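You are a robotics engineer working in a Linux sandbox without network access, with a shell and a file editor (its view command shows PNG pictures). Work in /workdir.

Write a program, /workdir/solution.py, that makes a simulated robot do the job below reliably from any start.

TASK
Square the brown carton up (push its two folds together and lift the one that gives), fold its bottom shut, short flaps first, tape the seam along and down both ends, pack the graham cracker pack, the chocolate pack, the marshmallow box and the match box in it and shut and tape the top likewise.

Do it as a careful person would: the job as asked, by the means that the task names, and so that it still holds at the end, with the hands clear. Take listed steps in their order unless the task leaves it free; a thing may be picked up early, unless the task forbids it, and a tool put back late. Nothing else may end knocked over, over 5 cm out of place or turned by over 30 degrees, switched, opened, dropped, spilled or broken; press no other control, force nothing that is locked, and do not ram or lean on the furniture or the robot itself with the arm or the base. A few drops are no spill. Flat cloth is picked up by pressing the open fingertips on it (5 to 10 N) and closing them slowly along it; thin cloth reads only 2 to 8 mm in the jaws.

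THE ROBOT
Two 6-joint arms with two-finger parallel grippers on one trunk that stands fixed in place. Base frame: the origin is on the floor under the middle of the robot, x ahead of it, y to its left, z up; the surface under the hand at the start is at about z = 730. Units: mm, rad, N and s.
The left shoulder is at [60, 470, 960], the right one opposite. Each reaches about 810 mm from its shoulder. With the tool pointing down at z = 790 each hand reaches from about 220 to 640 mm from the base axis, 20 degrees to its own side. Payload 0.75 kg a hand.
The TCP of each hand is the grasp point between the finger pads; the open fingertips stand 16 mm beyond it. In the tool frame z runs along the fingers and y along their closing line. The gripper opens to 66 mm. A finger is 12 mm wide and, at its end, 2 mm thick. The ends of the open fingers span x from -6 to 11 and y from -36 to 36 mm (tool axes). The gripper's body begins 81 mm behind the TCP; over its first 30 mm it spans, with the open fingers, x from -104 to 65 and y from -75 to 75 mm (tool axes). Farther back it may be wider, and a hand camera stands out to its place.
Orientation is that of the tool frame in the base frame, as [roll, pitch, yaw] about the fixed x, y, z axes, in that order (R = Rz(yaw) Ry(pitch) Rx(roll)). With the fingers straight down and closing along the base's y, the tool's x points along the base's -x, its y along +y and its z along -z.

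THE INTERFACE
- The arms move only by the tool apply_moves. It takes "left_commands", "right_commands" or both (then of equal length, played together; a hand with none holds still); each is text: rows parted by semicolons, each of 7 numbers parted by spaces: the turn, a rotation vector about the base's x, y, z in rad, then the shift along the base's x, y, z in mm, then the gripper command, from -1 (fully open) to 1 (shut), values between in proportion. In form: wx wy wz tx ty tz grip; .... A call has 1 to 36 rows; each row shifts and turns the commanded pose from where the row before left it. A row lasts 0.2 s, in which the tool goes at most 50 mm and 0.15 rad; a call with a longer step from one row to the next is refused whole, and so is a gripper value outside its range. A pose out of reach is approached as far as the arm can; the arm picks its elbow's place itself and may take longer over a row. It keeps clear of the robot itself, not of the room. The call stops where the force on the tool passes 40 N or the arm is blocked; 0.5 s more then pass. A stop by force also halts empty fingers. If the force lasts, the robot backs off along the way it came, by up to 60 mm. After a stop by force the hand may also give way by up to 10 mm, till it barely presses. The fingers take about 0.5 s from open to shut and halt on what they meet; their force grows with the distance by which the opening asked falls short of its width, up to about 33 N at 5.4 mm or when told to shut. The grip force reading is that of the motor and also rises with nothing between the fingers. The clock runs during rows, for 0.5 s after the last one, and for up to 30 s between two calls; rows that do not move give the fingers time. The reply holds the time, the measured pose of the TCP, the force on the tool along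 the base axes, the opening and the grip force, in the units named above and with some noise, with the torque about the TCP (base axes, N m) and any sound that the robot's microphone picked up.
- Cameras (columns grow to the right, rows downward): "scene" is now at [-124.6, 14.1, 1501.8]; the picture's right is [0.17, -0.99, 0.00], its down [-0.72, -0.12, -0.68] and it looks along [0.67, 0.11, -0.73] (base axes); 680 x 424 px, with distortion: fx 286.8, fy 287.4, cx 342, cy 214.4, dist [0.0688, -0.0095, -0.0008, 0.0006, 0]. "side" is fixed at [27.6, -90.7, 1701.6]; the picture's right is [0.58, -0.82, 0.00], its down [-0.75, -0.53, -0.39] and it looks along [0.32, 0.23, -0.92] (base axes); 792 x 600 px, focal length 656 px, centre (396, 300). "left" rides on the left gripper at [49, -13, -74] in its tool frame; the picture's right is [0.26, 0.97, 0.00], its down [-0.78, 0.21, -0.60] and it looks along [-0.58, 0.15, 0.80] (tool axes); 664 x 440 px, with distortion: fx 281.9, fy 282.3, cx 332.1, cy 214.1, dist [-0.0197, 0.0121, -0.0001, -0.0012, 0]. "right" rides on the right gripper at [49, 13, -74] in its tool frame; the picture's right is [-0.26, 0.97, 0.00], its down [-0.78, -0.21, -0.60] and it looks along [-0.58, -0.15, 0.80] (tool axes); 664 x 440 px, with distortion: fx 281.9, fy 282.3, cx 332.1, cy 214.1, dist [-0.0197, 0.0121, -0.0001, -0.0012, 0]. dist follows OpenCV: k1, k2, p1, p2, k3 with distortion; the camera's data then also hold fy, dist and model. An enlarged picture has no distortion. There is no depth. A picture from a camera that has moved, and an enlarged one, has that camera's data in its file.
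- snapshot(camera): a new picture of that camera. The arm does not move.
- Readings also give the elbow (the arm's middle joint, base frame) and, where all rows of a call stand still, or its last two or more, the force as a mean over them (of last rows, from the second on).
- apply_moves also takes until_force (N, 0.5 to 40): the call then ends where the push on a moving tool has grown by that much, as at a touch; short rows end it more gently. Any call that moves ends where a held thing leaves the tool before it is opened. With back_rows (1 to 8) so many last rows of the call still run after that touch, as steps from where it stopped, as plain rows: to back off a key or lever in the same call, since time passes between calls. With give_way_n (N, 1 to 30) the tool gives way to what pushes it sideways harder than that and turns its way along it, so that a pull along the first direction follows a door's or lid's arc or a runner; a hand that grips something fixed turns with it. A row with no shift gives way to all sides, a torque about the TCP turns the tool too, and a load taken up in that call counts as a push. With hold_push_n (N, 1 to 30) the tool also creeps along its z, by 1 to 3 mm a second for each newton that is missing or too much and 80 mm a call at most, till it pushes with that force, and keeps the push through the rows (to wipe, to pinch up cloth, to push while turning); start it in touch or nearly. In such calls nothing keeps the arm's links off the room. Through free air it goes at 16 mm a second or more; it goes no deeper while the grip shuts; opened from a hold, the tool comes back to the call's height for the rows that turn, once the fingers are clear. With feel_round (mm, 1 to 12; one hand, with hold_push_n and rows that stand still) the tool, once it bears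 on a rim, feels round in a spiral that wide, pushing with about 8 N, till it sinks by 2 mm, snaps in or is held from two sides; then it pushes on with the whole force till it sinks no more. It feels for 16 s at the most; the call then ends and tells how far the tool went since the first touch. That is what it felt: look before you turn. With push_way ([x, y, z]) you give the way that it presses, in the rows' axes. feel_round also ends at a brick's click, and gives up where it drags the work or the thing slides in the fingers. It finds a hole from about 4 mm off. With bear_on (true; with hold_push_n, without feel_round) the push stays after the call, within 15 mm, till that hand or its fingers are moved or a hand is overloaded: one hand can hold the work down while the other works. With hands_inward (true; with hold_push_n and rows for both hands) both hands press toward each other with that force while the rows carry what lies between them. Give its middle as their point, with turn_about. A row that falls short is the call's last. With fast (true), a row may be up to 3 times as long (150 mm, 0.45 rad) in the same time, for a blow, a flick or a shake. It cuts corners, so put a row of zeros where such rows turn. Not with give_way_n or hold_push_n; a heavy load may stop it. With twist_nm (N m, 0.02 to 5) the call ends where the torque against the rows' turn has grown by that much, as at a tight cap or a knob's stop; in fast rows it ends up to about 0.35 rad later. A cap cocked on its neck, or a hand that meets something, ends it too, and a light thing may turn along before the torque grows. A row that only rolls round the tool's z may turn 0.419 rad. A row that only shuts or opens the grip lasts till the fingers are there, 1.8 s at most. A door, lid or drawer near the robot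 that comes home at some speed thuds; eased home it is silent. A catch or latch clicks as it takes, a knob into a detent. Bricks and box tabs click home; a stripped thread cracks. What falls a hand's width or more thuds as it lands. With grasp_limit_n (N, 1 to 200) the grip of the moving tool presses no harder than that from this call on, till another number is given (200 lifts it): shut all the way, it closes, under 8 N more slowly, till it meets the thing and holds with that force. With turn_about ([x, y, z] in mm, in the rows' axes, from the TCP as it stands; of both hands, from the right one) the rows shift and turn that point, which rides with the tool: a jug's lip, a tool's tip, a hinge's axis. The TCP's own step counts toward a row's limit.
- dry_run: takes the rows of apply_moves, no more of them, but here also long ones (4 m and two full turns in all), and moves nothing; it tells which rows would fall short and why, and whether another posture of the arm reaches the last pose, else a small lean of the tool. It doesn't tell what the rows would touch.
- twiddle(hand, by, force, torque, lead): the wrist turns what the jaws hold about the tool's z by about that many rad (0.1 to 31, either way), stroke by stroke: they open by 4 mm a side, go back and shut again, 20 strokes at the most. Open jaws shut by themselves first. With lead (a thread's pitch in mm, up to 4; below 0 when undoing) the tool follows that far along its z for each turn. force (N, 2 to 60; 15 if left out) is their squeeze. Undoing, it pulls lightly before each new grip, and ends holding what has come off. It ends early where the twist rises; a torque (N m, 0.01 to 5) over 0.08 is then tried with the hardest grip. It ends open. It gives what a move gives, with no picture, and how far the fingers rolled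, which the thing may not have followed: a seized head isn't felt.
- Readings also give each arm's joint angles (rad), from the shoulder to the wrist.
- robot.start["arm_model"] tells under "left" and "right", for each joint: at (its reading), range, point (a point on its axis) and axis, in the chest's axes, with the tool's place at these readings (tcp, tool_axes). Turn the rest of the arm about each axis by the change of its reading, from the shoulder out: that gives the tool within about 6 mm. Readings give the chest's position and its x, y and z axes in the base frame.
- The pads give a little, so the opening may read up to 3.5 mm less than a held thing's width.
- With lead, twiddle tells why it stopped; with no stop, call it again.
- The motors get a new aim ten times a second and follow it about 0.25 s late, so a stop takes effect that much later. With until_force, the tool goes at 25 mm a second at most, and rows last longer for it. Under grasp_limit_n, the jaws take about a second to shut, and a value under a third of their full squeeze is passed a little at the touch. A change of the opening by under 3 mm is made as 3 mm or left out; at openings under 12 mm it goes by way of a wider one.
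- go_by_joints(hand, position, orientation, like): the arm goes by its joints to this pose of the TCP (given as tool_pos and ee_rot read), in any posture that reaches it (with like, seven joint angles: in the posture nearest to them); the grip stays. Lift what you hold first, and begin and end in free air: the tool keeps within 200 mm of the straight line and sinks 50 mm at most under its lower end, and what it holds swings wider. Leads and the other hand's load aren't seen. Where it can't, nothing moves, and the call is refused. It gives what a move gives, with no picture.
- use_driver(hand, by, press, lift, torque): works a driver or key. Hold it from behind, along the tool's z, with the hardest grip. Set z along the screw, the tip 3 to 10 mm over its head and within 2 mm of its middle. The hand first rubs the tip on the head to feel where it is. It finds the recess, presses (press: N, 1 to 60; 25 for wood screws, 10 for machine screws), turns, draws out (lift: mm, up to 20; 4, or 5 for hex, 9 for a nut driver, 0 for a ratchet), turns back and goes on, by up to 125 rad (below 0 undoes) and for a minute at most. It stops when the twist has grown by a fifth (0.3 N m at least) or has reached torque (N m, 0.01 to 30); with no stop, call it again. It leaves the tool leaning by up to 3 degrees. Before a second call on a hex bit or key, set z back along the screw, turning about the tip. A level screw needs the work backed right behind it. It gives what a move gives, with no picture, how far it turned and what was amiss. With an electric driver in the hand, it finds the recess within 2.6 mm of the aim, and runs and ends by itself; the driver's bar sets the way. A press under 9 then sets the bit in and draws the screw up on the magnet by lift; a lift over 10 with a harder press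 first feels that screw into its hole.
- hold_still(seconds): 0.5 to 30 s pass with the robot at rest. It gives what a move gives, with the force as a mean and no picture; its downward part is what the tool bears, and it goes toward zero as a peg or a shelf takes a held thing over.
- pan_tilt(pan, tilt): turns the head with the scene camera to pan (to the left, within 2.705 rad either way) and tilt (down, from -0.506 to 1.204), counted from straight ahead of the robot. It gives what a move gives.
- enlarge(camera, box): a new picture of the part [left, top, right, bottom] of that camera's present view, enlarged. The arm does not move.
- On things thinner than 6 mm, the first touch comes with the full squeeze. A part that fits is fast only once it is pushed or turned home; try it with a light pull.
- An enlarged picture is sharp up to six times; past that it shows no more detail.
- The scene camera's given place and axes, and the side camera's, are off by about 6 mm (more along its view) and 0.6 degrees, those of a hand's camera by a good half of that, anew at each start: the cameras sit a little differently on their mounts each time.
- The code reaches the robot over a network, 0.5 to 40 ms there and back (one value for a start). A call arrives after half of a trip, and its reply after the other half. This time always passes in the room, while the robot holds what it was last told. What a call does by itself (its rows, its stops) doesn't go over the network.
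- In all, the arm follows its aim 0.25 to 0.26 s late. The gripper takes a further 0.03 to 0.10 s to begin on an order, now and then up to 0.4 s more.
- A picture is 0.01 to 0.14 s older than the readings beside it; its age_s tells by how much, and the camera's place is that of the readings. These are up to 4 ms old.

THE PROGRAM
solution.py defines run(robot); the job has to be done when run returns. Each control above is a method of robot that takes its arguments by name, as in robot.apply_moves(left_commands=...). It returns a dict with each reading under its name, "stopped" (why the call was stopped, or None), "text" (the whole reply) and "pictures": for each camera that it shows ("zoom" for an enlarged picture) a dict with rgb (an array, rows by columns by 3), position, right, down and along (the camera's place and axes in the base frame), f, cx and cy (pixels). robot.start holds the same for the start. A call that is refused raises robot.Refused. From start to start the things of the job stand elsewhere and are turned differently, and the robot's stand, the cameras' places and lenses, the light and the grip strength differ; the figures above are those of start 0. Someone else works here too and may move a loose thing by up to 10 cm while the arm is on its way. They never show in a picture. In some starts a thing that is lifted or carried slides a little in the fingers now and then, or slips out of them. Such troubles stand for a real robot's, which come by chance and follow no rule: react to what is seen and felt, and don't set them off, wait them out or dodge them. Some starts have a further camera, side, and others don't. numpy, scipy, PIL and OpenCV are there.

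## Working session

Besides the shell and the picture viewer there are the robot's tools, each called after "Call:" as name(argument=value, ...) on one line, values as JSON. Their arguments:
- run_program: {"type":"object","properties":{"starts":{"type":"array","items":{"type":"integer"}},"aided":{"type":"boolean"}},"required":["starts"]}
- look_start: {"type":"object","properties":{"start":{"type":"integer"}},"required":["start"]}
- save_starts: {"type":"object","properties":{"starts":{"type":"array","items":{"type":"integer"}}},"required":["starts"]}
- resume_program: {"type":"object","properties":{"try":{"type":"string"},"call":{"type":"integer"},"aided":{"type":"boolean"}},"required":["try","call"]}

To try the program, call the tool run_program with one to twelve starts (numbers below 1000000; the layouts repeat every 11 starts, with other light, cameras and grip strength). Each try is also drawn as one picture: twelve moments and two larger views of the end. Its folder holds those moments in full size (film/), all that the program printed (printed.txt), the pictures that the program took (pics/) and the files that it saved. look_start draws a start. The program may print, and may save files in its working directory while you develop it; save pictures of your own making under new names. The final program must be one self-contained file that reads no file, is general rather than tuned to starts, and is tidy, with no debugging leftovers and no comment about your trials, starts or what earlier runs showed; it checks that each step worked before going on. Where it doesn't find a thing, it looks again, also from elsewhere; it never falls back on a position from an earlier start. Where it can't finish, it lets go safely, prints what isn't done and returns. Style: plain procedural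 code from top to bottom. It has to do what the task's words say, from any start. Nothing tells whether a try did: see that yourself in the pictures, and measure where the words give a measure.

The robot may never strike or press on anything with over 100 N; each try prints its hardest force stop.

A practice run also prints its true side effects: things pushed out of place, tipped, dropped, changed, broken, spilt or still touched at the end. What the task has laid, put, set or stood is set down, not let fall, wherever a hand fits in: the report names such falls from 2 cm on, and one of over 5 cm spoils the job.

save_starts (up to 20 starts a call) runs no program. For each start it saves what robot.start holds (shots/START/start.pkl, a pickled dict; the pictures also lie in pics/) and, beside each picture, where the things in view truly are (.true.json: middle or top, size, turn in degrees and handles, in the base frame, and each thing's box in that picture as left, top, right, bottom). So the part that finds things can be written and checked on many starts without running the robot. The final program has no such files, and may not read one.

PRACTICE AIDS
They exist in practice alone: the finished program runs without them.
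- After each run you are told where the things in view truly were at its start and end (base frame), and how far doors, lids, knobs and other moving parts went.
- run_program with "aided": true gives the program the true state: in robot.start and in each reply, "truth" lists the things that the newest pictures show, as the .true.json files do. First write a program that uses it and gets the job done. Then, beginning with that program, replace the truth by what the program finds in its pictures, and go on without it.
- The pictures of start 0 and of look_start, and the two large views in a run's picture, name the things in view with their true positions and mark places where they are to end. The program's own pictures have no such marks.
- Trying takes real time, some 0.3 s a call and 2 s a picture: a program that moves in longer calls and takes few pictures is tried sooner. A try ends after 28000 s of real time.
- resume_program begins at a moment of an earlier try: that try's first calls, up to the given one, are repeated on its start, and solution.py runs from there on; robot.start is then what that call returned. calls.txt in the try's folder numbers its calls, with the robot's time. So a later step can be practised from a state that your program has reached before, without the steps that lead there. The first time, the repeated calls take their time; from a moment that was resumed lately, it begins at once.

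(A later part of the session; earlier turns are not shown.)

Call:
run_program(starts=[100,101,102,103,104,105,106,107,108,109,110,111], aided=false)

```text
start 100: the program ran to its end; ended at 1494 s after 925 calls; force stops 0; side effects: none; picture: runs/106_start100/film.png
truly, at the start (base frame, mm): graham cracker pack middle [358.0, 307.0, 750.0], turned 100.0 degrees; brown carton inside top [339.0, -1.0, 813.0], turned -57.0 degrees; chocolate pack middle [549.0, 248.0, 743.0], turned -86.0 degrees; marshmallow box middle [448.0, 300.0, 751.0], turned -83.0 degrees; match box middle [658.0, 205.0, 743.0], turned 140.0 degrees; brown carton left top flap middle [431.0, 100.0, 738.0], turned to 0.0 degrees (shut 90.0, open 0.0); brown carton front top flap middle [453.0, 73.0, 732.0], turned to 0.0 degrees (shut 90.0, open 0.0); brown carton left bottom flap middle [284.0, 5.0, 738.0], turned to 0.0 degrees (shut 90.0, open 0.0); brown carton front bottom flap middle [300.0, -26.0, 732.0], turned to 0.0 degrees (shut 90.0, open 0.0); brown carton left wall middle [358.0, 53.0, 738.0], turned to 2.0 degrees (shut 90.0, open 0.0); brown carton back bottom flap middle [387.0, -161.0, 741.0], turned to 0.0 degrees (shut 90.0, open 0.0); brown carton back wall middle [463.0, -111.0, 741.0], turned to 178.0 degrees (shut 90.0, open 0.0); brown carton back top flap middle [540.0, -62.0, 741.0], turned to 0.0 degrees (shut 90.0, open 0.0)
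truly, at the end (base frame, mm): brown carton middle [412.0, -38.0, 782.0], turned -11.0 degrees; graham cracker pack middle [396.0, -122.0, 753.0], turned 80.0 degrees; brown carton inside top [396.0, -118.0, 738.0], turned -11.0 degrees; chocolate pack middle [330.0, -97.0, 750.0], turned -100.0 degrees; marshmallow box middle [401.0, -118.0, 794.0], turned -104.0 degrees; match box middle [468.0, -127.0, 750.0], turned 80.0 degrees; red tape gun middle [410.0, -368.0, 759.0], turned 13.0 degrees; brown carton back wall middle [379.0, -198.0, 782.0], turned to 89.9 degrees (shut 90.0, open 0.0); brown carton back top flap middle [387.0, -158.0, 833.0], turned to 90.3 degrees (shut 90.0, open 0.0)
truly, parts that move: brown carton left top flap turns from 90 (shut) to 0 (open) degrees: 0 at the start, 0 to 142.8 on the way, 90 at the end; brown carton front top flap turns from 90 (shut) to 0 (open) degrees: 0 at the start, -89.9 to 90.3 on the way, 90.2 at the end; brown carton left bottom flap turns from 90 (shut) to 0 (open) degrees: 0 at the start, 0 to 143.2 on the way, 89.7 at the end; brown carton front bottom flap turns from 90 (shut) to 0 (open) degrees: 0 at the start, 0 to 90.3 on the way, 90 at the end; brown carton left wall turns from 90 (shut) to 0 (open) degrees: 2 at the start, 2 to 135 on the way, 90.1 at the end; brown carton back bottom flap turns from 90 (shut) to 0 (open) degrees: 0 at the start, -14.3 to 90.3 on the way, 90 at the end; brown carton back wall turns from 90 (shut) to 0 (open) degrees: 178 at the start, 45 to 178 on the way, 89.9 at the end; brown carton back top flap turns from 90 (shut) to 0 (open) degrees: 0 at the start, -94.8 to 90.3 on the way, 90.3 at the end
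The carton is packed, shut and taped.

start 101: the program ran to its end; ended at 2025 s after 1281 calls; force stops 0; side effects: none; picture: runs/106_start101/film.png
truly, at the start (base frame, mm): brown carton middle [439.0, -80.0, 732.0], turned -119.0 degrees; graham cracker pack middle [489.0, 311.0, 750.0], turned 13.0 degrees; brown carton inside top [400.0, -59.0, 813.0], turned -119.0 degrees; chocolate pack middle [403.0, 165.0, 743.0], turned -96.0 degrees; marshmallow box middle [642.0, 262.0, 751.0], turned 76.0 degrees; match box middle [525.0, 90.0, 743.0], turned -6.0 degrees; brown carton back bottom flap middle [283.0, -177.0, 741.0], turned to 0.0 degrees (shut 90.0, open 0.0); brown carton front bottom flap middle [359.0, -36.0, 732.0], turned to 0.0 degrees (shut 90.0, open 0.0); brown carton left bottom flap middle [379.0, -7.0, 738.0], turned to 0.0 degrees (shut 90.0, open 0.0); brown carton back wall middle [363.0, -221.0, 741.0], turned to 178.0 degrees (shut 90.0, open 0.0); brown carton left wall middle [456.0, -49.0, 738.0], turned to 2.0 degrees (shut 90.0, open 0.0); brown carton right bottom flap middle [269.0, -210.0, 735.0], turned to -0.0 degrees (shut 90.0, open 0.0); brown carton back top flap middle [443.0, -264.0, 741.0], turned to 0.0 degrees (shut 90.0, open 0.0); brown carton front top flap middle [519.0, -124.0, 732.0], turned to 0.0 degrees (shut 90.0, open 0.0); brown carton left top flap middle [533.0, -91.0, 738.0], turned to 0.0 degrees (shut 90.0, open 0.0); red tape gun middle [464.0, -404.0, 759.0], turned 14.0 degrees
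truly, at the end (base frame, mm): brown carton middle [418.0, -43.0, 782.0], turned -12.0 degrees; graham cracker pack middle [409.0, -114.0, 753.0], turned -101.0 degrees; brown carton inside top [400.0, -123.0, 738.0], turned -12.0 degrees; chocolate pack middle [340.0, -112.0, 750.0], turned -103.0 degrees; marshmallow box middle [408.0, -115.0, 794.0], turned -103.0 degrees; match box middle [475.0, -133.0, 750.0], turned -102.0 degrees; red tape gun middle [464.0, -404.0, 759.0], turned 17.0 degrees; brown carton back wall middle [387.0, -204.0, 782.0], turned to 91.3 degrees (shut 90.0, open 0.0); brown carton back top flap middle [395.0, -164.0, 833.0], turned to 90.3 degrees (shut 90.0, open 0.0)
truly, parts that move: brown carton back bottom flap turns from 90 (shut) to 0 (open) degrees: 0 at the start, -14.5 to 90.3 on the way, 90 at the end; brown carton front bottom flap turns from 90 (shut) to 0 (open) degrees: 0 at the start, 0 to 90.3 on the way, 90 at the end; brown carton left bottom flap turns from 90 (shut) to 0 (open) degrees: 0 at the start, 0 to 143.6 on the way, 89.7 at the end; brown carton back wall turns from 90 (shut) to 0 (open) degrees: 178 at the start, 45 to 178 on the way, 91.3 at the end; brown carton left wall turns from 90 (shut) to 0 (open) degrees: 2 at the start, 2 to 135 on the way, 88.7 at the end; brown carton right bottom flap turns from 90 (shut) to 0 (open) degrees: -0 at the start, -0 to 143.1 on the way, 89.7 at the end; brown carton back top flap turns from 90 (shut) to 0 (open) degrees: 0 at the start, -90.3 to 90.3 on the way, 90.3 at the end; brown carton front top flap turns from 90 (shut) to 0 (open) degrees: 0 at the start, -89.9 to 90.3 on the way, 90.3 at the end
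Taping again, as the carton is not in sight.
Taping again, as the carton is not in sight.
Trying again, as the match box slipped from the fingers.
Trying again, as the fingers missed their grip.
Trying again, as the match box slipped from the fingers.
The carton is packed, shut and taped.

start 102: the program ran to its end; ended at 1504 s after 936 calls; force stops 0; side effects: none; picture: runs/106_start102/film.png
truly, at the start (base frame, mm): brown carton middle [389.0, -9.0, 732.0], turned -66.0 degrees; graham cracker pack middle [323.0, 296.0, 750.0], turned -99.0 degrees; brown carton inside top [348.0, -27.0, 813.0], turned -66.0 degrees; chocolate pack middle [413.0, 215.0, 743.0], turned -90.0 degrees; marshmallow box middle [534.0, 270.0, 751.0], turned -111.0 degrees; match box middle [585.0, 124.0, 743.0], turned 83.0 degrees; brown carton left bottom flap middle [295.0, -12.0, 738.0], turned to 0.0 degrees (shut 90.0, open 0.0); brown carton front bottom flap middle [305.0, -46.0, 732.0], turned to 0.0 degrees (shut 90.0, open 0.0); brown carton back bottom flap middle [371.0, -192.0, 741.0], turned to 0.0 degrees (shut 90.0, open 0.0); brown carton left wall middle [374.0, 23.0, 738.0], turned to 2.0 degrees (shut 90.0, open 0.0); brown carton back wall middle [454.0, -155.0, 741.0], turned to 178.0 degrees (shut 90.0, open 0.0); brown carton left top flap middle [454.0, 59.0, 738.0], turned to 0.0 degrees (shut 90.0, open 0.0); brown carton front top flap middle [472.0, 29.0, 732.0], turned to 0.0 degrees (shut 90.0, open 0.0); brown carton back top flap middle [538.0, -117.0, 741.0], turned to 0.0 degrees (shut 90.0, open 0.0)
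truly, at the end (base frame, mm): brown carton middle [422.0, -36.0, 782.0], turned -10.0 degrees; graham cracker pack middle [412.0, -121.0, 753.0], turned -100.0 degrees; brown carton inside top [408.0, -116.0, 738.0], turned -10.0 degrees; chocolate pack middle [345.0, -113.0, 750.0], turned -103.0 degrees; marshmallow box middle [413.0, -122.0, 794.0], turned -100.0 degrees; match box middle [481.0, -124.0, 750.0], turned -100.0 degrees; brown carton back wall middle [394.0, -197.0, 782.0], turned to 90.3 degrees (shut 90.0, open 0.0); brown carton back top flap middle [401.0, -157.0, 833.0], turned to 90.2 degrees (shut 90.0, open 0.0)
truly, parts that move: brown carton left bottom flap turns from 90 (shut) to 0 (open) degrees: 0 at the start, 0 to 144.5 on the way, 89.7 at the end; brown carton front bottom flap turns from 90 (shut) to 0 (open) degrees: 0 at the start, 0 to 90.3 on the way, 90 at the end; brown carton back bottom flap turns from 90 (shut) to 0 (open) degrees: 0 at the start, -14.2 to 90.3 on the way, 90 at the end; brown carton left wall turns from 90 (shut) to 0 (open) degrees: 2 at the start, 2 to 135 on the way, 89.7 at the end; brown carton back wall turns from 90 (shut) to 0 (open) degrees: 178 at the start, 45 to 178 on the way, 90.3 at the end; brown carton left top flap turns from 90 (shut) to 0 (open) degrees: 0 at the start, 0 to 143.4 on the way, 90 at the end; brown carton front top flap turns from 90 (shut) to 0 (open) degrees: 0 at the start, -91.4 to 90.3 on the way, 90.3 at the end; brown carton back top flap turns from 90 (shut) to 0 (open) degrees: 0 at the start, -93.2 to 90.3 on the way, 90.2 at the end
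The carton is packed, shut and taped.

start 103: the program ran to its end; ended at 1513 s after 944 calls; force stops 0; side effects: none; picture: runs/106_start103/film.png
truly, at the start (base frame, mm): brown carton middle [400.0, -4.0, 732.0], turned -88.0 degrees; graham cracker pack middle [306.0, 280.0, 750.0], turned -117.0 degrees; brown carton inside top [355.0, -5.0, 813.0], turned -88.0 degrees; chocolate pack middle [407.0, 206.0, 743.0], turned -97.0 degrees; marshmallow box middle [530.0, 290.0, 751.0], turned 20.0 degrees; match box middle [576.0, 170.0, 743.0], turned 37.0 degrees; brown carton back bottom flap middle [315.0, -167.0, 741.0], turned to 0.0 degrees (shut 90.0, open 0.0); brown carton back wall middle [406.0, -163.0, 741.0], turned to 178.0 degrees (shut 90.0, open 0.0); brown carton front bottom flap middle [309.0, -7.0, 732.0], turned to 0.0 degrees (shut 90.0, open 0.0); brown carton left bottom flap middle [311.0, 28.0, 738.0], turned to 0.0 degrees (shut 90.0, open 0.0); brown carton left wall middle [399.0, 31.0, 738.0], turned to 2.0 degrees (shut 90.0, open 0.0); brown carton back top flap middle [498.0, -160.0, 741.0], turned to 0.0 degrees (shut 90.0, open 0.0); brown carton front top flap middle [491.0, 0.0, 732.0], turned to 0.0 degrees (shut 90.0, open 0.0); brown carton left top flap middle [486.0, 35.0, 738.0], turned to 0.0 degrees (shut 90.0, open 0.0)
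truly, at the end (base frame, mm): brown carton middle [410.0, -43.0, 782.0], turned -11.0 degrees; graham cracker pack middle [396.0, -128.0, 753.0], turned -101.0 degrees; brown carton inside top [395.0, -123.0, 738.0], turned -11.0 degrees; chocolate pack middle [329.0, -119.0, 750.0], turned -102.0 degrees; marshmallow box middle [398.0, -122.0, 794.0], turned -101.0 degrees; match box middle [466.0, -134.0, 750.0], turned -100.0 degrees; red tape gun middle [534.0, -438.0, 759.0], turned -2.0 degrees; brown carton back wall middle [382.0, -204.0, 782.0], turned to 91.0 degrees (shut 90.0, open 0.0); brown carton back top flap middle [390.0, -164.0, 833.0], turned to 90.3 degrees (shut 90.0, open 0.0)
truly, parts that move: brown carton back bottom flap turns from 90 (shut) to 0 (open) degrees: 0 at the start, -14.4 to 90.3 on the way, 90 at the end; brown carton back wall turns from 90 (shut) to 0 (open) degrees: 178 at the start, 45 to 178 on the way, 91 at the end; brown carton front bottom flap turns from 90 (shut) to 0 (open) degrees: 0 at the start, 0 to 90.3 on the way, 90 at the end; brown carton left bottom flap turns from 90 (shut) to 0 (open) degrees: 0 at the start, 0 to 143.8 on the way, 89.7 at the end; brown carton left wall turns from 90 (shut) to 0 (open) degrees: 2 at the start, 2 to 135 on the way, 89 at the end; brown carton back top flap turns from 90 (shut) to 0 (open) degrees: 0 at the start, -93.4 to 90.3 on the way, 90.3 at the end; brown carton front top flap turns from 90 (shut) to 0 (open) degrees: 0 at the start, -91.2 to 90.3 on the way, 90.3 at the end; brown carton left top flap turns from 90 (shut) to 0 (open) degrees: 0 at the start, 0 to 143.1 on the way, 90 at the end
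Trying again, as the graham cracker pack slipped from the fingers.
Trying again, as the marshmallow box slipped from the fingers.
The carton is packed, shut and taped.

start 104: the program ran to its end; ended at 1386 s after 848 calls; force stops 0; side effects: none; picture: runs/106_start104/film.png
truly, at the start (base frame, mm): brown carton middle [420.0, 32.0, 732.0], turned -80.0 degrees; graham cracker pack middle [233.0, 279.0, 750.0], turned -79.0 degrees; brown carton inside top [376.0, 24.0, 813.0], turned -80.0 degrees; chocolate pack middle [334.0, 307.0, 743.0], turned -88.0 degrees; marshmallow box middle [490.0, 386.0, 751.0], turned -136.0 degrees; match box middle [454.0, 224.0, 743.0], turned 7.0 degrees; brown carton front bottom flap middle [330.0, 15.0, 732.0], turned to 0.0 degrees (shut 90.0, open 0.0); brown carton left bottom flap middle [328.0, 51.0, 738.0], turned to 0.0 degrees (shut 90.0, open 0.0); brown carton left wall middle [414.0, 66.0, 738.0], turned to 2.0 degrees (shut 90.0, open 0.0); brown carton back bottom flap middle [359.0, -142.0, 741.0], turned to 0.0 degrees (shut 90.0, open 0.0); brown carton back wall middle [449.0, -125.0, 741.0], turned to 178.0 degrees (shut 90.0, open 0.0); brown carton left top flap middle [500.0, 82.0, 738.0], turned to 0.0 degrees (shut 90.0, open 0.0); brown carton front top flap middle [510.0, 49.0, 732.0], turned to 0.0 degrees (shut 90.0, open 0.0); brown carton back top flap middle [539.0, -109.0, 741.0], turned to 0.0 degrees (shut 90.0, open 0.0); red tape gun middle [438.0, -366.0, 759.0], turned 33.0 degrees; leaflet middle [742.0, -72.0, 863.0], turned -95.0 degrees
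truly, at the end (base frame, mm): brown carton middle [420.0, -35.0, 782.0], turned -11.0 degrees; graham cracker pack middle [407.0, -116.0, 753.0], turned -100.0 degrees; chocolate pack middle [340.0, -99.0, 750.0], turned -100.0 degrees; marshmallow box middle [408.0, -118.0, 794.0], turned -101.0 degrees; match box middle [481.0, -117.0, 750.0], turned -99.0 degrees; red tape gun middle [439.0, -365.0, 759.0], turned 33.0 degrees; brown carton back wall middle [392.0, -196.0, 782.0], turned to 90.8 degrees (shut 90.0, open 0.0); brown carton back top flap middle [399.0, -156.0, 833.0], turned to 90.3 degrees (shut 90.0, open 0.0)
truly, parts that move: brown carton front bottom flap turns from 90 (shut) to 0 (open) degrees: 0 at the start, 0 to 90.3 on the way, 90 at the end; brown carton left bottom flap turns from 90 (shut) to 0 (open) degrees: 0 at the start, 0 to 144.2 on the way, 89.7 at the end; brown carton left wall turns from 90 (shut) to 0 (open) degrees: 2 at the start, 2 to 135 on the way, 89.2 at the end; brown carton back bottom flap turns from 90 (shut) to 0 (open) degrees: 0 at the start, -14.6 to 90.3 on the way, 90 at the end; brown carton back wall turns from 90 (shut) to 0 (open) degrees: 178 at the start, 45 to 178 on the way, 90.8 at the end; brown carton left top flap turns from 90 (shut) to 0 (open) degrees: 0 at the start, 0 to 143.2 on the way, 90 at the end; brown carton front top flap turns from 90 (shut) to 0 (open) degrees: 0 at the start, -88.9 to 90.3 on the way, 90.3 at the end; brown carton back top flap turns from 90 (shut) to 0 (open) degrees: 0 at the start, -91.2 to 90.3 on the way, 90.3 at the end
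The carton is packed, shut and taped.

start 105: the program ran to its end; ended at 1507 s after 939 calls; force stops 0; side effects: none; picture: runs/106_start105/film.png
truly, at the start (base frame, mm): brown carton middle [388.0, 40.0, 732.0], turned -88.0 degrees; graham cracker pack middle [253.0, 255.0, 750.0], turned -87.0 degrees; brown carton inside top [344.0, 39.0, 813.0], turned -88.0 degrees; chocolate pack middle [344.0, 247.0, 743.0], turned -94.0 degrees; marshmallow box middle [470.0, 338.0, 751.0], turned -94.0 degrees; match box middle [576.0, 254.0, 743.0], turned 98.0 degrees; brown carton back wall middle [393.0, -120.0, 741.0], turned to 178.0 degrees (shut 90.0, open 0.0); brown carton back bottom flap middle [302.0, -122.0, 741.0], turned to 0.0 degrees (shut 90.0, open 0.0); brown carton front bottom flap middle [297.0, 38.0, 732.0], turned to 0.0 degrees (shut 90.0, open 0.0); brown carton left wall middle [387.0, 75.0, 738.0], turned to 2.0 degrees (shut 90.0, open 0.0); brown carton left bottom flap middle [300.0, 73.0, 738.0], turned to 0.0 degrees (shut 90.0, open 0.0); brown carton back top flap middle [484.0, -117.0, 741.0], turned to 0.0 degrees (shut 90.0, open 0.0); brown carton front top flap middle [480.0, 43.0, 732.0], turned to 0.0 degrees (shut 90.0, open 0.0); brown carton left top flap middle [475.0, 78.0, 738.0], turned to 0.0 degrees (shut 90.0, open 0.0); red tape gun middle [417.0, -351.0, 759.0], turned 33.0 degrees; leaflet middle [698.0, -171.0, 863.0], turned -89.0 degrees
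truly, at the end (base frame, mm): brown carton middle [417.0, -43.0, 782.0], turned -12.0 degrees; graham cracker pack middle [402.0, -125.0, 753.0], turned -101.0 degrees; brown carton inside top [400.0, -124.0, 738.0], turned -12.0 degrees; chocolate pack middle [338.0, -106.0, 750.0], turned -102.0 degrees; marshmallow box middle [405.0, -127.0, 794.0], turned -101.0 degrees; match box middle [472.0, -144.0, 750.0], turned 79.0 degrees; red tape gun middle [417.0, -351.0, 759.0], turned 32.0 degrees; brown carton back wall middle [386.0, -204.0, 782.0], turned to 90.7 degrees (shut 90.0, open 0.0); brown carton back top flap middle [394.0, -164.0, 833.0], turned to 90.3 degrees (shut 90.0, open 0.0)
truly, parts that move: brown carton back wall turns from 90 (shut) to 0 (open) degrees: 178 at the start, 45 to 178 on the way, 90.7 at the end; brown carton back bottom flap turns from 90 (shut) to 0 (open) degrees: 0 at the start, -14.7 to 90.3 on the way, 90 at the end; brown carton front bottom flap turns from 90 (shut) to 0 (open) degrees: 0 at the start, 0 to 90.3 on the way, 90 at the end; brown carton left wall turns from 90 (shut) to 0 (open) degrees: 2 at the start, 2 to 135 on the way, 89.3 at the end; brown carton left bottom flap turns from 90 (shut) to 0 (open) degrees: 0 at the start, 0 to 144.4 on the way, 89.7 at the end; brown carton back top flap turns from 90 (shut) to 0 (open) degrees: 0 at the start, -90.2 to 90.3 on the way, 90.3 at the end; brown carton front top flap turns from 90 (shut) to 0 (open) degrees: 0 at the start, -89.5 to 90.3 on the way, 90.3 at the end; brown carton left top flap turns from 90 (shut) to 0 (open) degrees: 0 at the start, 0 to 143 on the way, 90 at the end
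Trying again, as a thing is not where it was.
Trying again, as the fingers do not find the folds.
Trying again, as the graham cracker pack slipped from the fingers.
The carton is packed, shut and taped.

start 106: the program ran to its end; ended at 1397 s after 839 calls; force stops 0; side effects: none; picture: runs/106_start106/film.png
truly, at the start (base frame, mm): brown carton middle [434.0, 16.0, 732.0], turned -99.0 degrees; graham cracker pack middle [288.0, 284.0, 750.0], turned -83.0 degrees; brown carton inside top [390.0, 23.0, 813.0], turned -99.0 degrees; chocolate pack middle [395.0, 224.0, 743.0], turned -94.0 degrees; marshmallow box middle [477.0, 292.0, 751.0], turned 84.0 degrees; match box middle [597.0, 215.0, 743.0], turned 84.0 degrees; brown carton front bottom flap middle [343.0, 31.0, 732.0], turned to 0.0 degrees (shut 90.0, open 0.0); brown carton left bottom flap middle [353.0, 65.0, 738.0], turned to 0.0 degrees (shut 90.0, open 0.0); brown carton back bottom flap middle [318.0, -127.0, 741.0], turned to 0.0 degrees (shut 90.0, open 0.0); brown carton left wall middle [439.0, 51.0, 738.0], turned to 2.0 degrees (shut 90.0, open 0.0); brown carton back wall middle [408.0, -142.0, 741.0], turned to 178.0 degrees (shut 90.0, open 0.0); brown carton right bottom flap middle [316.0, -162.0, 735.0], turned to -0.0 degrees (shut 90.0, open 0.0); brown carton front top flap middle [524.0, 2.0, 732.0], turned to 0.0 degrees (shut 90.0, open 0.0); brown carton left top flap middle [525.0, 37.0, 738.0], turned to 0.0 degrees (shut 90.0, open 0.0); brown carton back top flap middle [498.0, -156.0, 741.0], turned to 0.0 degrees (shut 90.0, open 0.0); leaflet middle [767.0, 36.0, 863.0], turned -97.0 degrees
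truly, at the end (base frame, mm): brown carton middle [407.0, -38.0, 782.0], turned -11.0 degrees; graham cracker pack middle [392.0, -123.0, 753.0], turned -101.0 degrees; brown carton inside top [391.0, -118.0, 738.0], turned -11.0 degrees; chocolate pack middle [324.0, -110.0, 750.0], turned -102.0 degrees; marshmallow box middle [392.0, -125.0, 794.0], turned 78.0 degrees; match box middle [464.0, -128.0, 750.0], turned 79.0 degrees; red tape gun middle [496.0, -414.0, 759.0], turned 5.0 degrees; brown carton back wall middle [376.0, -199.0, 782.0], turned to 90.5 degrees (shut 90.0, open 0.0); brown carton back top flap middle [384.0, -159.0, 833.0], turned to 90.3 degrees (shut 90.0, open 0.0)
truly, parts that move: brown carton front bottom flap turns from 90 (shut) to 0 (open) degrees: 0 at the start, 0 to 90.3 on the way, 90 at the end; brown carton left bottom flap turns from 90 (shut) to 0 (open) degrees: 0 at the start, 0 to 143.9 on the way, 89.7 at the end; brown carton back bottom flap turns from 90 (shut) to 0 (open) degrees: 0 at the start, -14.8 to 90.3 on the way, 90 at the end; brown carton left wall turns from 90 (shut) to 0 (open) degrees: 2 at the start, 2 to 135 on the way, 89.5 at the end; brown carton back wall turns from 90 (shut) to 0 (open) degrees: 178 at the start, 45 to 178 on the way, 90.5 at the end; brown carton right bottom flap turns from 90 (shut) to 0 (open) degrees: -0 at the start, -0 to 143 on the way, 89.7 at the end; brown carton front top flap turns from 90 (shut) to 0 (open) degrees: 0 at the start, -88.3 to 90.3 on the way, 90.2 at the end; brown carton left top flap turns from 90 (shut) to 0 (open) degrees: 0 at the start, 0 to 143.1 on the way, 90 at the end
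The carton is packed, shut and taped.

start 107: the program ran to its end; ended at 1362 s after 794 calls; force stops 0; side effects: none; picture: runs/106_start107/film.png
truly, at the start (base frame, mm): graham cracker pack middle [284.0, 259.0, 750.0], turned -86.0 degrees; brown carton inside top [329.0, 2.0, 813.0], turned -68.0 degrees; chocolate pack middle [372.0, 323.0, 743.0], turned -87.0 degrees; marshmallow box middle [504.0, 303.0, 751.0], turned -97.0 degrees; match box middle [601.0, 321.0, 743.0], turned -47.0 degrees; brown carton left wall middle [357.0, 51.0, 738.0], turned to 2.0 degrees (shut 90.0, open 0.0); brown carton left bottom flap middle [276.0, 18.0, 738.0], turned to 0.0 degrees (shut 90.0, open 0.0); brown carton front bottom flap middle [286.0, -16.0, 732.0], turned to 0.0 degrees (shut 90.0, open 0.0); brown carton left top flap middle [438.0, 85.0, 738.0], turned to 0.0 degrees (shut 90.0, open 0.0); brown carton front top flap middle [455.0, 54.0, 732.0], turned to 0.0 degrees (shut 90.0, open 0.0); brown carton back wall middle [431.0, -129.0, 741.0], turned to 178.0 degrees (shut 90.0, open 0.0); brown carton back bottom flap middle [347.0, -164.0, 741.0], turned to 0.0 degrees (shut 90.0, open 0.0); brown carton back top flap middle [516.0, -94.0, 741.0], turned to 0.0 degrees (shut 90.0, open 0.0); leaflet middle [756.0, -81.0, 863.0], turned -103.0 degrees; red tape gun middle [414.0, -388.0, 759.0], turned -8.0 degrees
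truly, at the end (base frame, mm): brown carton middle [416.0, -38.0, 782.0], turned -11.0 degrees; graham cracker pack middle [402.0, -121.0, 753.0], turned -101.0 degrees; chocolate pack middle [337.0, -96.0, 750.0], turned -103.0 degrees; marshmallow box middle [404.0, -118.0, 794.0], turned -101.0 degrees; match box middle [475.0, -122.0, 750.0], turned -102.0 degrees; red tape gun middle [415.0, -384.0, 759.0], turned -7.0 degrees; brown carton back wall middle [387.0, -199.0, 782.0], turned to 90.9 degrees (shut 90.0, open 0.0); brown carton back top flap middle [394.0, -159.0, 833.0], turned to 90.3 degrees (shut 90.0, open 0.0)
truly, parts that move: brown carton left wall turns from 90 (shut) to 0 (open) degrees: 2 at the start, 2 to 135 on the way, 89.1 at the end; brown carton left bottom flap turns from 90 (shut) to 0 (open) degrees: 0 at the start, 0 to 144.1 on the way, 89.7 at the end; brown carton front bottom flap turns from 90 (shut) to 0 (open) degrees: 0 at the start, -0.1 to 90.3 on the way, 90 at the end; brown carton left top flap turns from 90 (shut) to 0 (open) degrees: 0 at the start, 0 to 143 on the way, 90 at the end; brown carton front top flap turns from 90 (shut) to 0 (open) degrees: 0 at the start, -92.5 to 90.3 on the way, 90.3 at the end; brown carton back wall turns from 90 (shut) to 0 (open) degrees: 178 at the start, 45 to 178 on the way, 90.9 at the end; brown carton back bottom flap turns from 90 (shut) to 0 (open) degrees: 0 at the start, -14.2 to 90.3 on the way, 90 at the end; brown carton back top flap turns from 90 (shut) to 0 (open) degrees: 0 at the start, -90.9 to 90.3 on the way, 90.3 at the end
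The carton is packed, shut and taped.

start 108: the program ran to its end; ended at 1395 s after 836 calls; force stops 0; side effects: none; picture: runs/106_start108/film.png
truly, at the start (base frame, mm): brown carton middle [338.0, 14.0, 732.0], turned -93.0 degrees; graham cracker pack middle [296.0, 313.0, 750.0], turned 79.0 degrees; brown carton inside top [294.0, 17.0, 813.0], turned -93.0 degrees; chocolate pack middle [377.0, 244.0, 743.0], turned -89.0 degrees; marshmallow box middle [545.0, 270.0, 751.0], turned -63.0 degrees; match box middle [540.0, 73.0, 743.0], turned 76.0 degrees; brown carton back wall middle [329.0, -146.0, 741.0], turned to 178.0 degrees (shut 90.0, open 0.0); brown carton left wall middle [340.0, 49.0, 738.0], turned to 2.0 degrees (shut 90.0, open 0.0); brown carton back top flap middle [420.0, -151.0, 741.0], turned to 0.0 degrees (shut 90.0, open 0.0); brown carton front top flap middle [430.0, 9.0, 732.0], turned to 0.0 degrees (shut 90.0, open 0.0); brown carton left top flap middle [428.0, 44.0, 738.0], turned to 0.0 degrees (shut 90.0, open 0.0); brown carton right wall middle [327.0, -181.0, 735.0], turned to 2.0 degrees (shut 90.0, open 0.0); brown carton back bottom flap middle [238.0, -140.0, 741.0], turned to 0.0 degrees (shut 90.0, open 0.0); brown carton front bottom flap middle [247.0, 19.0, 732.0], turned to 0.0 degrees (shut 90.0, open 0.0); brown carton left bottom flap middle [253.0, 54.0, 738.0], turned to 0.0 degrees (shut 90.0, open 0.0); brown carton right top flap middle [414.0, -186.0, 735.0], turned to -0.0 degrees (shut 90.0, open 0.0)
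truly, at the end (base frame, mm): brown carton middle [418.0, -39.0, 782.0], turned -12.0 degrees; graham cracker pack middle [402.0, -123.0, 753.0], turned 79.0 degrees; brown carton inside top [401.0, -119.0, 738.0], turned -12.0 degrees; chocolate pack middle [340.0, -103.0, 750.0], turned -102.0 degrees; marshmallow box middle [405.0, -111.0, 794.0], turned -101.0 degrees; match box middle [465.0, -146.0, 750.0], turned 81.0 degrees; red tape gun middle [509.0, -468.0, 759.0], turned 7.0 degrees; brown carton back wall middle [386.0, -200.0, 782.0], turned to 90.4 degrees (shut 90.0, open 0.0); brown carton back top flap middle [394.0, -160.0, 833.0], turned to 90.3 degrees (shut 90.0, open 0.0)
truly, parts that move: brown carton back wall turns from 90 (shut) to 0 (open) degrees: 178 at the start, 45 to 178 on the way, 90.4 at the end; brown carton left wall turns from 90 (shut) to 0 (open) degrees: 2 at the start, 2 to 135 on the way, 89.6 at the end; brown carton back top flap turns from 90 (shut) to 0 (open) degrees: 0 at the start, -90.5 to 90.3 on the way, 90.3 at the end; brown carton front top flap turns from 90 (shut) to 0 (open) degrees: 0 at the start, -94.3 to 90.3 on the way, 90.3 at the end; brown carton left top flap turns from 90 (shut) to 0 (open) degrees: 0 at the start, 0 to 143.4 on the way, 90 at the end; brown carton right wall turns from 90 (shut) to 0 (open) degrees: 2 at the start, 2 to 135 on the way, 89.6 at the end; brown carton back bottom flap turns from 90 (shut) to 0 (open) degrees: 0 at the start, -14.9 to 90.3 on the way, 90 at the end; brown carton front bottom flap turns from 90 (shut) to 0 (open) degrees: 0 at the start, 0 to 90.3 on the way, 90 at the end
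The carton is packed, shut and taped.

start 109: the program ran to its end; ended at 1420 s after 839 calls; force stops 0; side effects: none; picture: runs/106_start109/film.png
truly, at the start (base frame, mm): brown carton middle [460.0, 10.0, 732.0], turned -90.0 degrees; graham cracker pack middle [320.0, 268.0, 750.0], turned 77.0 degrees; brown carton inside top [415.0, 10.0, 813.0], turned -90.0 degrees; chocolate pack middle [426.0, 298.0, 743.0], turned 97.0 degrees; marshmallow box middle [516.0, 245.0, 751.0], turned -89.0 degrees; match box middle [670.0, 260.0, 743.0], turned 36.0 degrees; brown carton back bottom flap middle [369.0, -150.0, 741.0], turned to 0.0 degrees (shut 90.0, open 0.0); brown carton front bottom flap middle [369.0, 10.0, 732.0], turned to 0.0 degrees (shut 90.0, open 0.0); brown carton left bottom flap middle [373.0, 45.0, 738.0], turned to 0.0 degrees (shut 90.0, open 0.0); brown carton right bottom flap middle [373.0, -185.0, 735.0], turned to -0.0 degrees (shut 90.0, open 0.0); brown carton back wall middle [460.0, -150.0, 741.0], turned to 178.0 degrees (shut 90.0, open 0.0); brown carton left wall middle [460.0, 45.0, 738.0], turned to 2.0 degrees (shut 90.0, open 0.0); brown carton back top flap middle [551.0, -150.0, 741.0], turned to 0.0 degrees (shut 90.0, open 0.0); brown carton front top flap middle [551.0, 10.0, 732.0], turned to 0.0 degrees (shut 90.0, open 0.0); brown carton left top flap middle [547.0, 45.0, 738.0], turned to 0.0 degrees (shut 90.0, open 0.0); red tape gun middle [474.0, -416.0, 759.0], turned 10.0 degrees
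truly, at the end (base frame, mm): brown carton middle [416.0, -40.0, 782.0], turned -11.0 degrees; graham cracker pack middle [399.0, -127.0, 753.0], turned 79.0 degrees; brown carton inside top [400.0, -121.0, 738.0], turned -11.0 degrees; chocolate pack middle [334.0, -107.0, 750.0], turned 77.0 degrees; marshmallow box middle [400.0, -130.0, 794.0], turned -101.0 degrees; match box middle [472.0, -136.0, 750.0], turned -100.0 degrees; red tape gun middle [475.0, -414.0, 759.0], turned 11.0 degrees; brown carton back wall middle [383.0, -201.0, 782.0], turned to 89.7 degrees (shut 90.0, open 0.0); brown carton back top flap middle [391.0, -161.0, 833.0], turned to 90.3 degrees (shut 90.0, open 0.0)
truly, parts that move: brown carton back bottom flap turns from 90 (shut) to 0 (open) degrees: 0 at the start, -14.5 to 90.3 on the way, 90 at the end; brown carton front bottom flap turns from 90 (shut) to 0 (open) degrees: 0 at the start, 0 to 90.3 on the way, 90 at the end; brown carton left bottom flap turns from 90 (shut) to 0 (open) degrees: 0 at the start, 0 to 144 on the way, 89.7 at the end; brown carton right bottom flap turns from 90 (shut) to 0 (open) degrees: -0 at the start, -0 to 143 on the way, 89.7 at the end; brown carton back wall turns from 90 (shut) to 0 (open) degrees: 178 at the start, 45 to 178 on the way, 89.7 at the end; brown carton left wall turns from 90 (shut) to 0 (open) degrees: 2 at the start, 2 to 135 on the way, 90.3 at the end; brown carton back top flap turns from 90 (shut) to 0 (open) degrees: 0 at the start, -93.1 to 90.3 on the way, 90.3 at the end; brown carton front top flap turns from 90 (shut) to 0 (open) degrees: 0 at the start, -91.3 to 90.3 on the way, 90.3 at the end
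The carton is packed, shut and taped.

start 110: the program ran to its end; ended at 641 s after 392 calls; force stops 0; side effects: campfire gun on the floor; picture: runs/106_start110/film.png
truly, at the start (base frame, mm): brown carton middle [384.0, -29.0, 732.0], turned -94.0 degrees; graham cracker pack middle [295.0, 337.0, 750.0], turned -72.0 degrees; brown carton inside top [340.0, -26.0, 813.0], turned -94.0 degrees; chocolate pack middle [383.0, 172.0, 743.0], turned -79.0 degrees; marshmallow box middle [476.0, 308.0, 751.0], turned -150.0 degrees; match box middle [539.0, 140.0, 743.0], turned 140.0 degrees; brown carton left wall middle [386.0, 6.0, 738.0], turned to 2.0 degrees (shut 90.0, open 0.0); brown carton front bottom flap middle [293.0, -23.0, 732.0], turned to 0.0 degrees (shut 90.0, open 0.0); brown carton left bottom flap middle [299.0, 12.0, 738.0], turned to 0.0 degrees (shut 90.0, open 0.0); brown carton back wall middle [373.0, -188.0, 741.0], turned to 178.0 degrees (shut 90.0, open 0.0); brown carton back bottom flap middle [282.0, -182.0, 741.0], turned to 0.0 degrees (shut 90.0, open 0.0); brown carton left top flap middle [474.0, 0.0, 738.0], turned to 0.0 degrees (shut 90.0, open 0.0); brown carton front top flap middle [475.0, -35.0, 732.0], turned to 0.0 degrees (shut 90.0, open 0.0); brown carton back top flap middle [464.0, -195.0, 741.0], turned to 0.0 degrees (shut 90.0, open 0.0); leaflet middle [728.0, -8.0, 863.0], turned -90.0 degrees
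truly, at the end (base frame, mm): brown carton middle [377.0, -54.0, 861.0], turned 167.0 degrees; graham cracker pack middle [295.0, 337.0, 750.0], turned -72.0 degrees; brown carton inside top [359.0, -134.0, 906.0], turned 167.0 degrees; chocolate pack middle [402.0, 405.0, 743.0], turned -90.0 degrees; marshmallow box middle [476.0, 308.0, 751.0], turned -150.0 degrees; match box middle [541.0, 205.0, 743.0], turned -179.0 degrees; brown carton back bottom flap middle [349.0, -182.0, 936.0], turned to 53.3 degrees (shut 90.0, open 0.0); brown carton back wall middle [342.0, -214.0, 861.0], turned to 89.6 degrees (shut 90.0, open 0.0); brown carton back top flap middle [342.0, -213.0, 770.0], turned to 1.6 degrees (shut 90.0, open 0.0); brown carton right bottom flap middle [285.0, -117.0, 910.0], turned to 87.8 degrees (shut 90.0, open 0.0); brown carton left bottom flap middle [433.0, -152.0, 910.0], turned to 87.8 degrees (shut 90.0, open 0.0)
truly, parts that move: brown carton left wall turns from 90 (shut) to 0 (open) degrees: 2 at the start, 2 to 135 on the way, 90.4 at the end; brown carton front bottom flap turns from 90 (shut) to 0 (open) degrees: 0 at the start, 0 to 90.3 on the way, 53.3 at the end; brown carton left bottom flap turns from 90 (shut) to 0 (open) degrees: 0 at the start, 0 to 143.6 on the way, 87.8 at the end; brown carton back wall turns from 90 (shut) to 0 (open) degrees: 178 at the start, 45 to 178 on the way, 89.6 at the end; brown carton back bottom flap turns from 90 (shut) to 0 (open) degrees: 0 at the start, -14.7 to 90.3 on the way, 53.3 at the end; brown carton left top flap turns from 90 (shut) to 0 (open) degrees: 0 at the start, 0 to 0 on the way, 0 at the end; brown carton front top flap turns from 90 (shut) to 0 (open) degrees: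 0 at the start, -3.9 to 1.9 on the way, -0.3 at the end; brown carton back top flap turns from 90 (shut) to 0 (open) degrees: 0 at the start, -3 to 5.1 on the way, 1.6 at the end
Trying again, as the match box slipped from the fingers.
Taping again, as the tape gun slipped.
Taping again, as the tape gun is not in sight.
Taping again, as the tape gun is not in sight.
Taping again, as the tape gun is not in sight.
Taping again, as the tape gun is not in sight.
Taping again, as the tape gun is not in sight.
Taping again, as the tape gun is not in sight.
Stopped, as the tape does not take all along the seam. Not done: taping the bottom, turning it over, packing it, folding the top shut, taping the top.
Trying again, as the tape gun is not in sight.
Trying again, as the tape gun is not in sight.
Trying again, as the tape gun is not in sight.
Not done: putting the tape gun back, as the tape gun is not in sight.

start 111: the program ran to its end; ended at 1525 s after 978 calls; force stops 0; side effects: none; picture: runs/106_start111/film.png
truly, at the start (base frame, mm): brown carton middle [377.0, 23.0, 732.0], turned -57.0 degrees; graham cracker pack middle [358.0, 307.0, 750.0], turned 100.0 degrees; brown carton inside top [339.0, -1.0, 813.0], turned -57.0 degrees; chocolate pack middle [549.0, 248.0, 743.0], turned -86.0 degrees; marshmallow box middle [448.0, 300.0, 751.0], turned -83.0 degrees; match box middle [658.0, 205.0, 743.0], turned 140.0 degrees; brown carton left bottom flap middle [284.0, 5.0, 738.0], turned to 0.0 degrees (shut 90.0, open 0.0); brown carton front bottom flap middle [300.0, -26.0, 732.0], turned to 0.0 degrees (shut 90.0, open 0.0); brown carton left wall middle [358.0, 53.0, 738.0], turned to 2.0 degrees (shut 90.0, open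 0.0); brown carton back bottom flap middle [387.0, -161.0, 741.0], turned to 0.0 degrees (shut 90.0, open 0.0); brown carton back wall middle [463.0, -111.0, 741.0], turned to 178.0 degrees (shut 90.0, open 0.0); brown carton right bottom flap middle [409.0, -188.0, 735.0], turned to -0.0 degrees (shut 90.0, open 0.0); brown carton left top flap middle [431.0, 100.0, 738.0], turned to 0.0 degrees (shut 90.0, open 0.0); brown carton right wall middle [483.0, -141.0, 735.0], turned to 2.0 degrees (shut 90.0, open 0.0); brown carton front top flap middle [453.0, 73.0, 732.0], turned to 0.0 degrees (shut 90.0, open 0.0); brown carton back top flap middle [540.0, -62.0, 741.0], turned to 0.0 degrees (shut 90.0, open 0.0)
truly, at the end (base frame, mm): brown carton middle [413.0, -28.0, 782.0], turned -11.0 degrees; graham cracker pack middle [397.0, -114.0, 753.0], turned 79.0 degrees; brown carton inside top [397.0, -108.0, 738.0], turned -11.0 degrees; chocolate pack middle [333.0, -90.0, 750.0], turned -99.0 degrees; marshmallow box middle [397.0, -113.0, 794.0], turned -101.0 degrees; match box middle [464.0, -127.0, 750.0], turned 81.0 degrees; red tape gun middle [407.0, -368.0, 759.0], turned 15.0 degrees
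truly, parts that move: brown carton left bottom flap turns from 90 (shut) to 0 (open) degrees: 0 at the start, 0 to 143.6 on the way, 89.7 at the end; brown carton front bottom flap turns from 90 (shut) to 0 (open) degrees: 0 at the start, 0 to 90.3 on the way, 90 at the end; brown carton left wall turns from 90 (shut) to 0 (open) degrees: 2 at the start, 2 to 135 on the way, 90.2 at the end; brown carton back bottom flap turns from 90 (shut) to 0 (open) degrees: 0 at the start, -13.5 to 90.3 on the way, 90 at the end; brown carton back wall turns from 90 (shut) to 0 (open) degrees: 178 at the start, 45 to 178 on the way, 89.8 at the end; brown carton right bottom flap turns from 90 (shut) to 0 (open) degrees: -0 at the start, -0 to 143.2 on the way, 89.7 at the end; brown carton left top flap turns from 90 (shut) to 0 (open) degrees: 0 at the start, 0 to 142.2 on the way, 90 at the end; brown carton right wall turns from 90 (shut) to 0 (open) degrees: 2 at the start, 2 to 135 on the way, 90.2 at the end
Trying again, as a thing is not where it was.
Trying again, as the chocolate pack slipped from the fingers.
The carton is packed, shut and taped.
```

```bash
cd /workdir; grep -n "left the tool" runs/106_*/calls.txt | cut -c1-260; head -5 runs/106_start110/calls.txt | cut -c1-300; grep -c . runs/106_start110/calls.txt; ls runs/106_start110/film
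```

```text
1 0.8 s go_by_joints
2 1.5 s go_by_joints
3 2.3 s apply_moves
4 5.2 s apply_moves
5 9.4 s apply_moves
392
00_0s.png
01_18s.png
02_56s.png
03_83s.png
04_118s.png
05_147s.png
06_205s.png
07_260s.png
08_321s.png
09_402s.png
10_557s.png
11_641s.png
```

View /workdir/runs/106_start110/film.png

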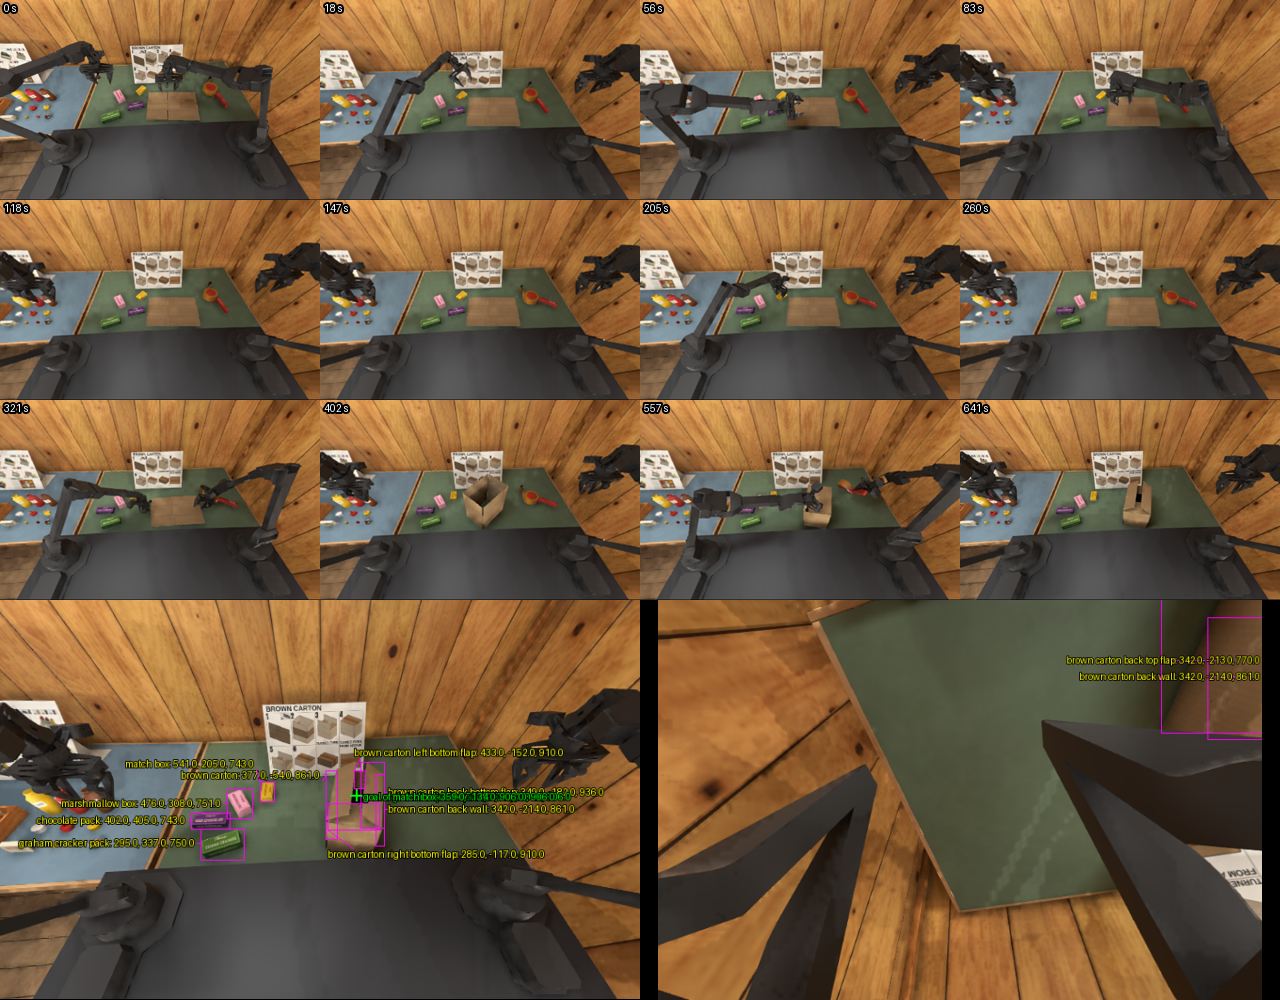

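```bash
cd /workdir; awk '$2>520 && $2<580' runs/106_start110/calls.txt | tr '\n' ';'; echo; sed -n '318,330p' runs/105_start66/calls.txt | tr '\n' ';'; echo; grep -H "left the tool" runs/*/log.txt | cut -c1-200; grep -H "slipped" runs/106*/printed.txt
```

```text
305 523.6 s apply_moves;306 523.6 s enlarge;307 525.1 s apply_moves;308 533.0 s apply_moves;309 534.5 s apply_moves;310 535.2 s apply_moves;311 535.9 s apply_moves;312 536.0 s enlarge;313 537.4 s apply_moves;314 538.1 s apply_moves;315 538.8 s apply_moves;316 539.6 s apply_moves;317 540.3 s apply_moves;318 540.3 s enlarge;319 541.8 s apply_moves;320 542.5 s apply_moves;321 543.2 s apply_moves;322 544.0 s apply_moves;323 544.7 s apply_moves;324 545.6 s apply_moves;325 546.5 s apply_moves;326 547.5 s apply_moves;327 548.2 s apply_moves;328 549.3 s apply_moves;329 557.1 s apply_moves;330 563.6 s apply_moves;331 566.3 s apply_moves;332 567.1 s go_by_joints;333 567.8 s go_by_joints;334 569.1 s apply_moves;335 570.8 s apply_moves;336 576.6 s apply_moves;337 576.6 s enlarge;338 576.7 s enlarge;339 579.4 s apply_moves;340 579.4 s enlarge;
318 531.3 s apply_moves;319 539.0 s apply_moves;320 545.4 s apply_moves;321 547.3 s apply_moves;322 548.1 s go_by_joints;323 548.8 s go_by_joints;324 549.5 s apply_moves;325 551.3 s apply_moves;326 557.4 s apply_moves;327 557.5 s enlarge;328 557.5 s enlarge;329 557.6 s enlarge;330 560.3 s apply_moves;
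runs/097_start14/log.txt:   STOP stopped in row 6 (left hand): the held thing left the tool; the commanded pose is now the measured one [[-0.63, 0.06, 2.19, 0.01, 0.89, -2.06]]
runs/097_start20/log.txt:   STOP stopped in row 8 (left hand): the held thing left the tool; the commanded pose is now the measured one [[-0.68, 0.84, 1.05, 0.1, 1.09, 1.04]]
runs/098_start16/log.txt:   STOP stopped in row 4 (left hand): the held thing left the tool; the commanded pose is now the measured one [[-0.7, 0.19, 2.29, -0.26, 0.87, -2.21]]
runs/098_start24/log.txt:   STOP stopped in row 7 (left hand): the held thing left the tool; the commanded pose is now the measured one [[-0.33, 0.92, 0.84, 0.01, 1.18, 1.5]]
runs/098_start24/log.txt:   STOP stopped in row 5 (left hand): the held thing left the tool; the commanded pose is now the measured one [[-0.36, 0.9, 0.94, 0.01, 1.02, -1.62]]
runs/098_start24/log.txt:   STOP stopped in row 4 (left hand): the held thing left the tool; the commanded pose is now the measured one [[-0.36, 0.92, 0.95, 0.02, 1.0, -1.62]]
runs/101_start39/log.txt:   STOP stopped in row 9 (left hand): the held thing left the tool; the commanded pose is now the measured one [[-0.4, 0.8, 0.85, -0.0, 1.48, -2.13]]
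runs/103_start44/log.txt:   STOP stopped in row 5 (left hand): the held thing left the tool; the commanded pose is now the measured one [[-0.12, 0.29, 2.02, -0.01, 0.83, 1.44]]
runs/103_start46/log.txt:   STOP stopped in row 1 (left hand): the held thing left the tool; the commanded pose is now the measured one [[-0.03, 0.84, 1.19, -0.12, 1.1, 0.02]]
runs/103_start46/log.txt:   STOP stopped in row 6 (left hand): the held thing left the tool; the commanded pose is now the measured one [[-0.36, 0.47, 1.62, -0.0, 1.06, -0.59]]
runs/103_start51/log.txt:   STOP stopped in row 5 (left hand): the held thing left the tool; the commanded pose is now the measured one [[-0.41, 0.53, 1.58, 0.0, 1.04, -1.9]]
runs/104_start49/log.txt:   STOP stopped in row 8 (left hand): the held thing left the tool; the commanded pose is now the measured one [[-0.11, -0.22, 2.47, 0.0, 0.9, -1.72]]
runs/104_start57/log.txt:   STOP stopped in row 11 (right hand): the held thing left the tool; the commanded pose is now the measured one [[-0.4, 0.38, 2.18, -2.16, -0.82, -1.8]]
runs/104_start57/log.txt:   STOP stopped in row 5 (left hand): the held thing left the tool; the commanded pose is now the measured one [[-0.37, 0.5, 1.63, 0.0, 1.02, -0.59]]
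runs/104_start57/log.txt:   STOP stopped in row 6 (left hand): the held thing left the tool; the commanded pose is now the measured one [[-0.08, 0.75, 1.15, 0.0, 1.25, -0.09]]
runs/104_start57/log.txt:   STOP stopped in row 11 (right hand): the held thing left the tool; the commanded pose is now the measured one [[-0.4, 0.4, 2.17, -2.15, -0.81, -1.84]]
runs/105_start66/log.txt:   STOP stopped in row 5 (right hand): the held thing left the tool; the commanded pose is now the measured one [[0.02, -0.07, 2.05, -1.53, -0.54, 0.38]]
runs/106_start101/printed.txt:Trying again, as the match box slipped from the fingers.
runs/106_start101/printed.txt:Trying again, as the match box slipped from the fingers.
runs/106_start103/printed.txt:Trying again, as the graham cracker pack slipped from the fingers.
runs/106_start103/printed.txt:Trying again, as the marshmallow box slipped from the fingers.
runs/106_start105/printed.txt:Trying again, as the graham cracker pack slipped from the fingers.
runs/106_start110/printed.txt:Trying again, as the match box slipped from the fingers.
runs/106_start110/printed.txt:Taping again, as the tape gun slipped.
runs/106_start111/printed.txt:Trying again, as the chocolate pack slipped from the fingers.
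```

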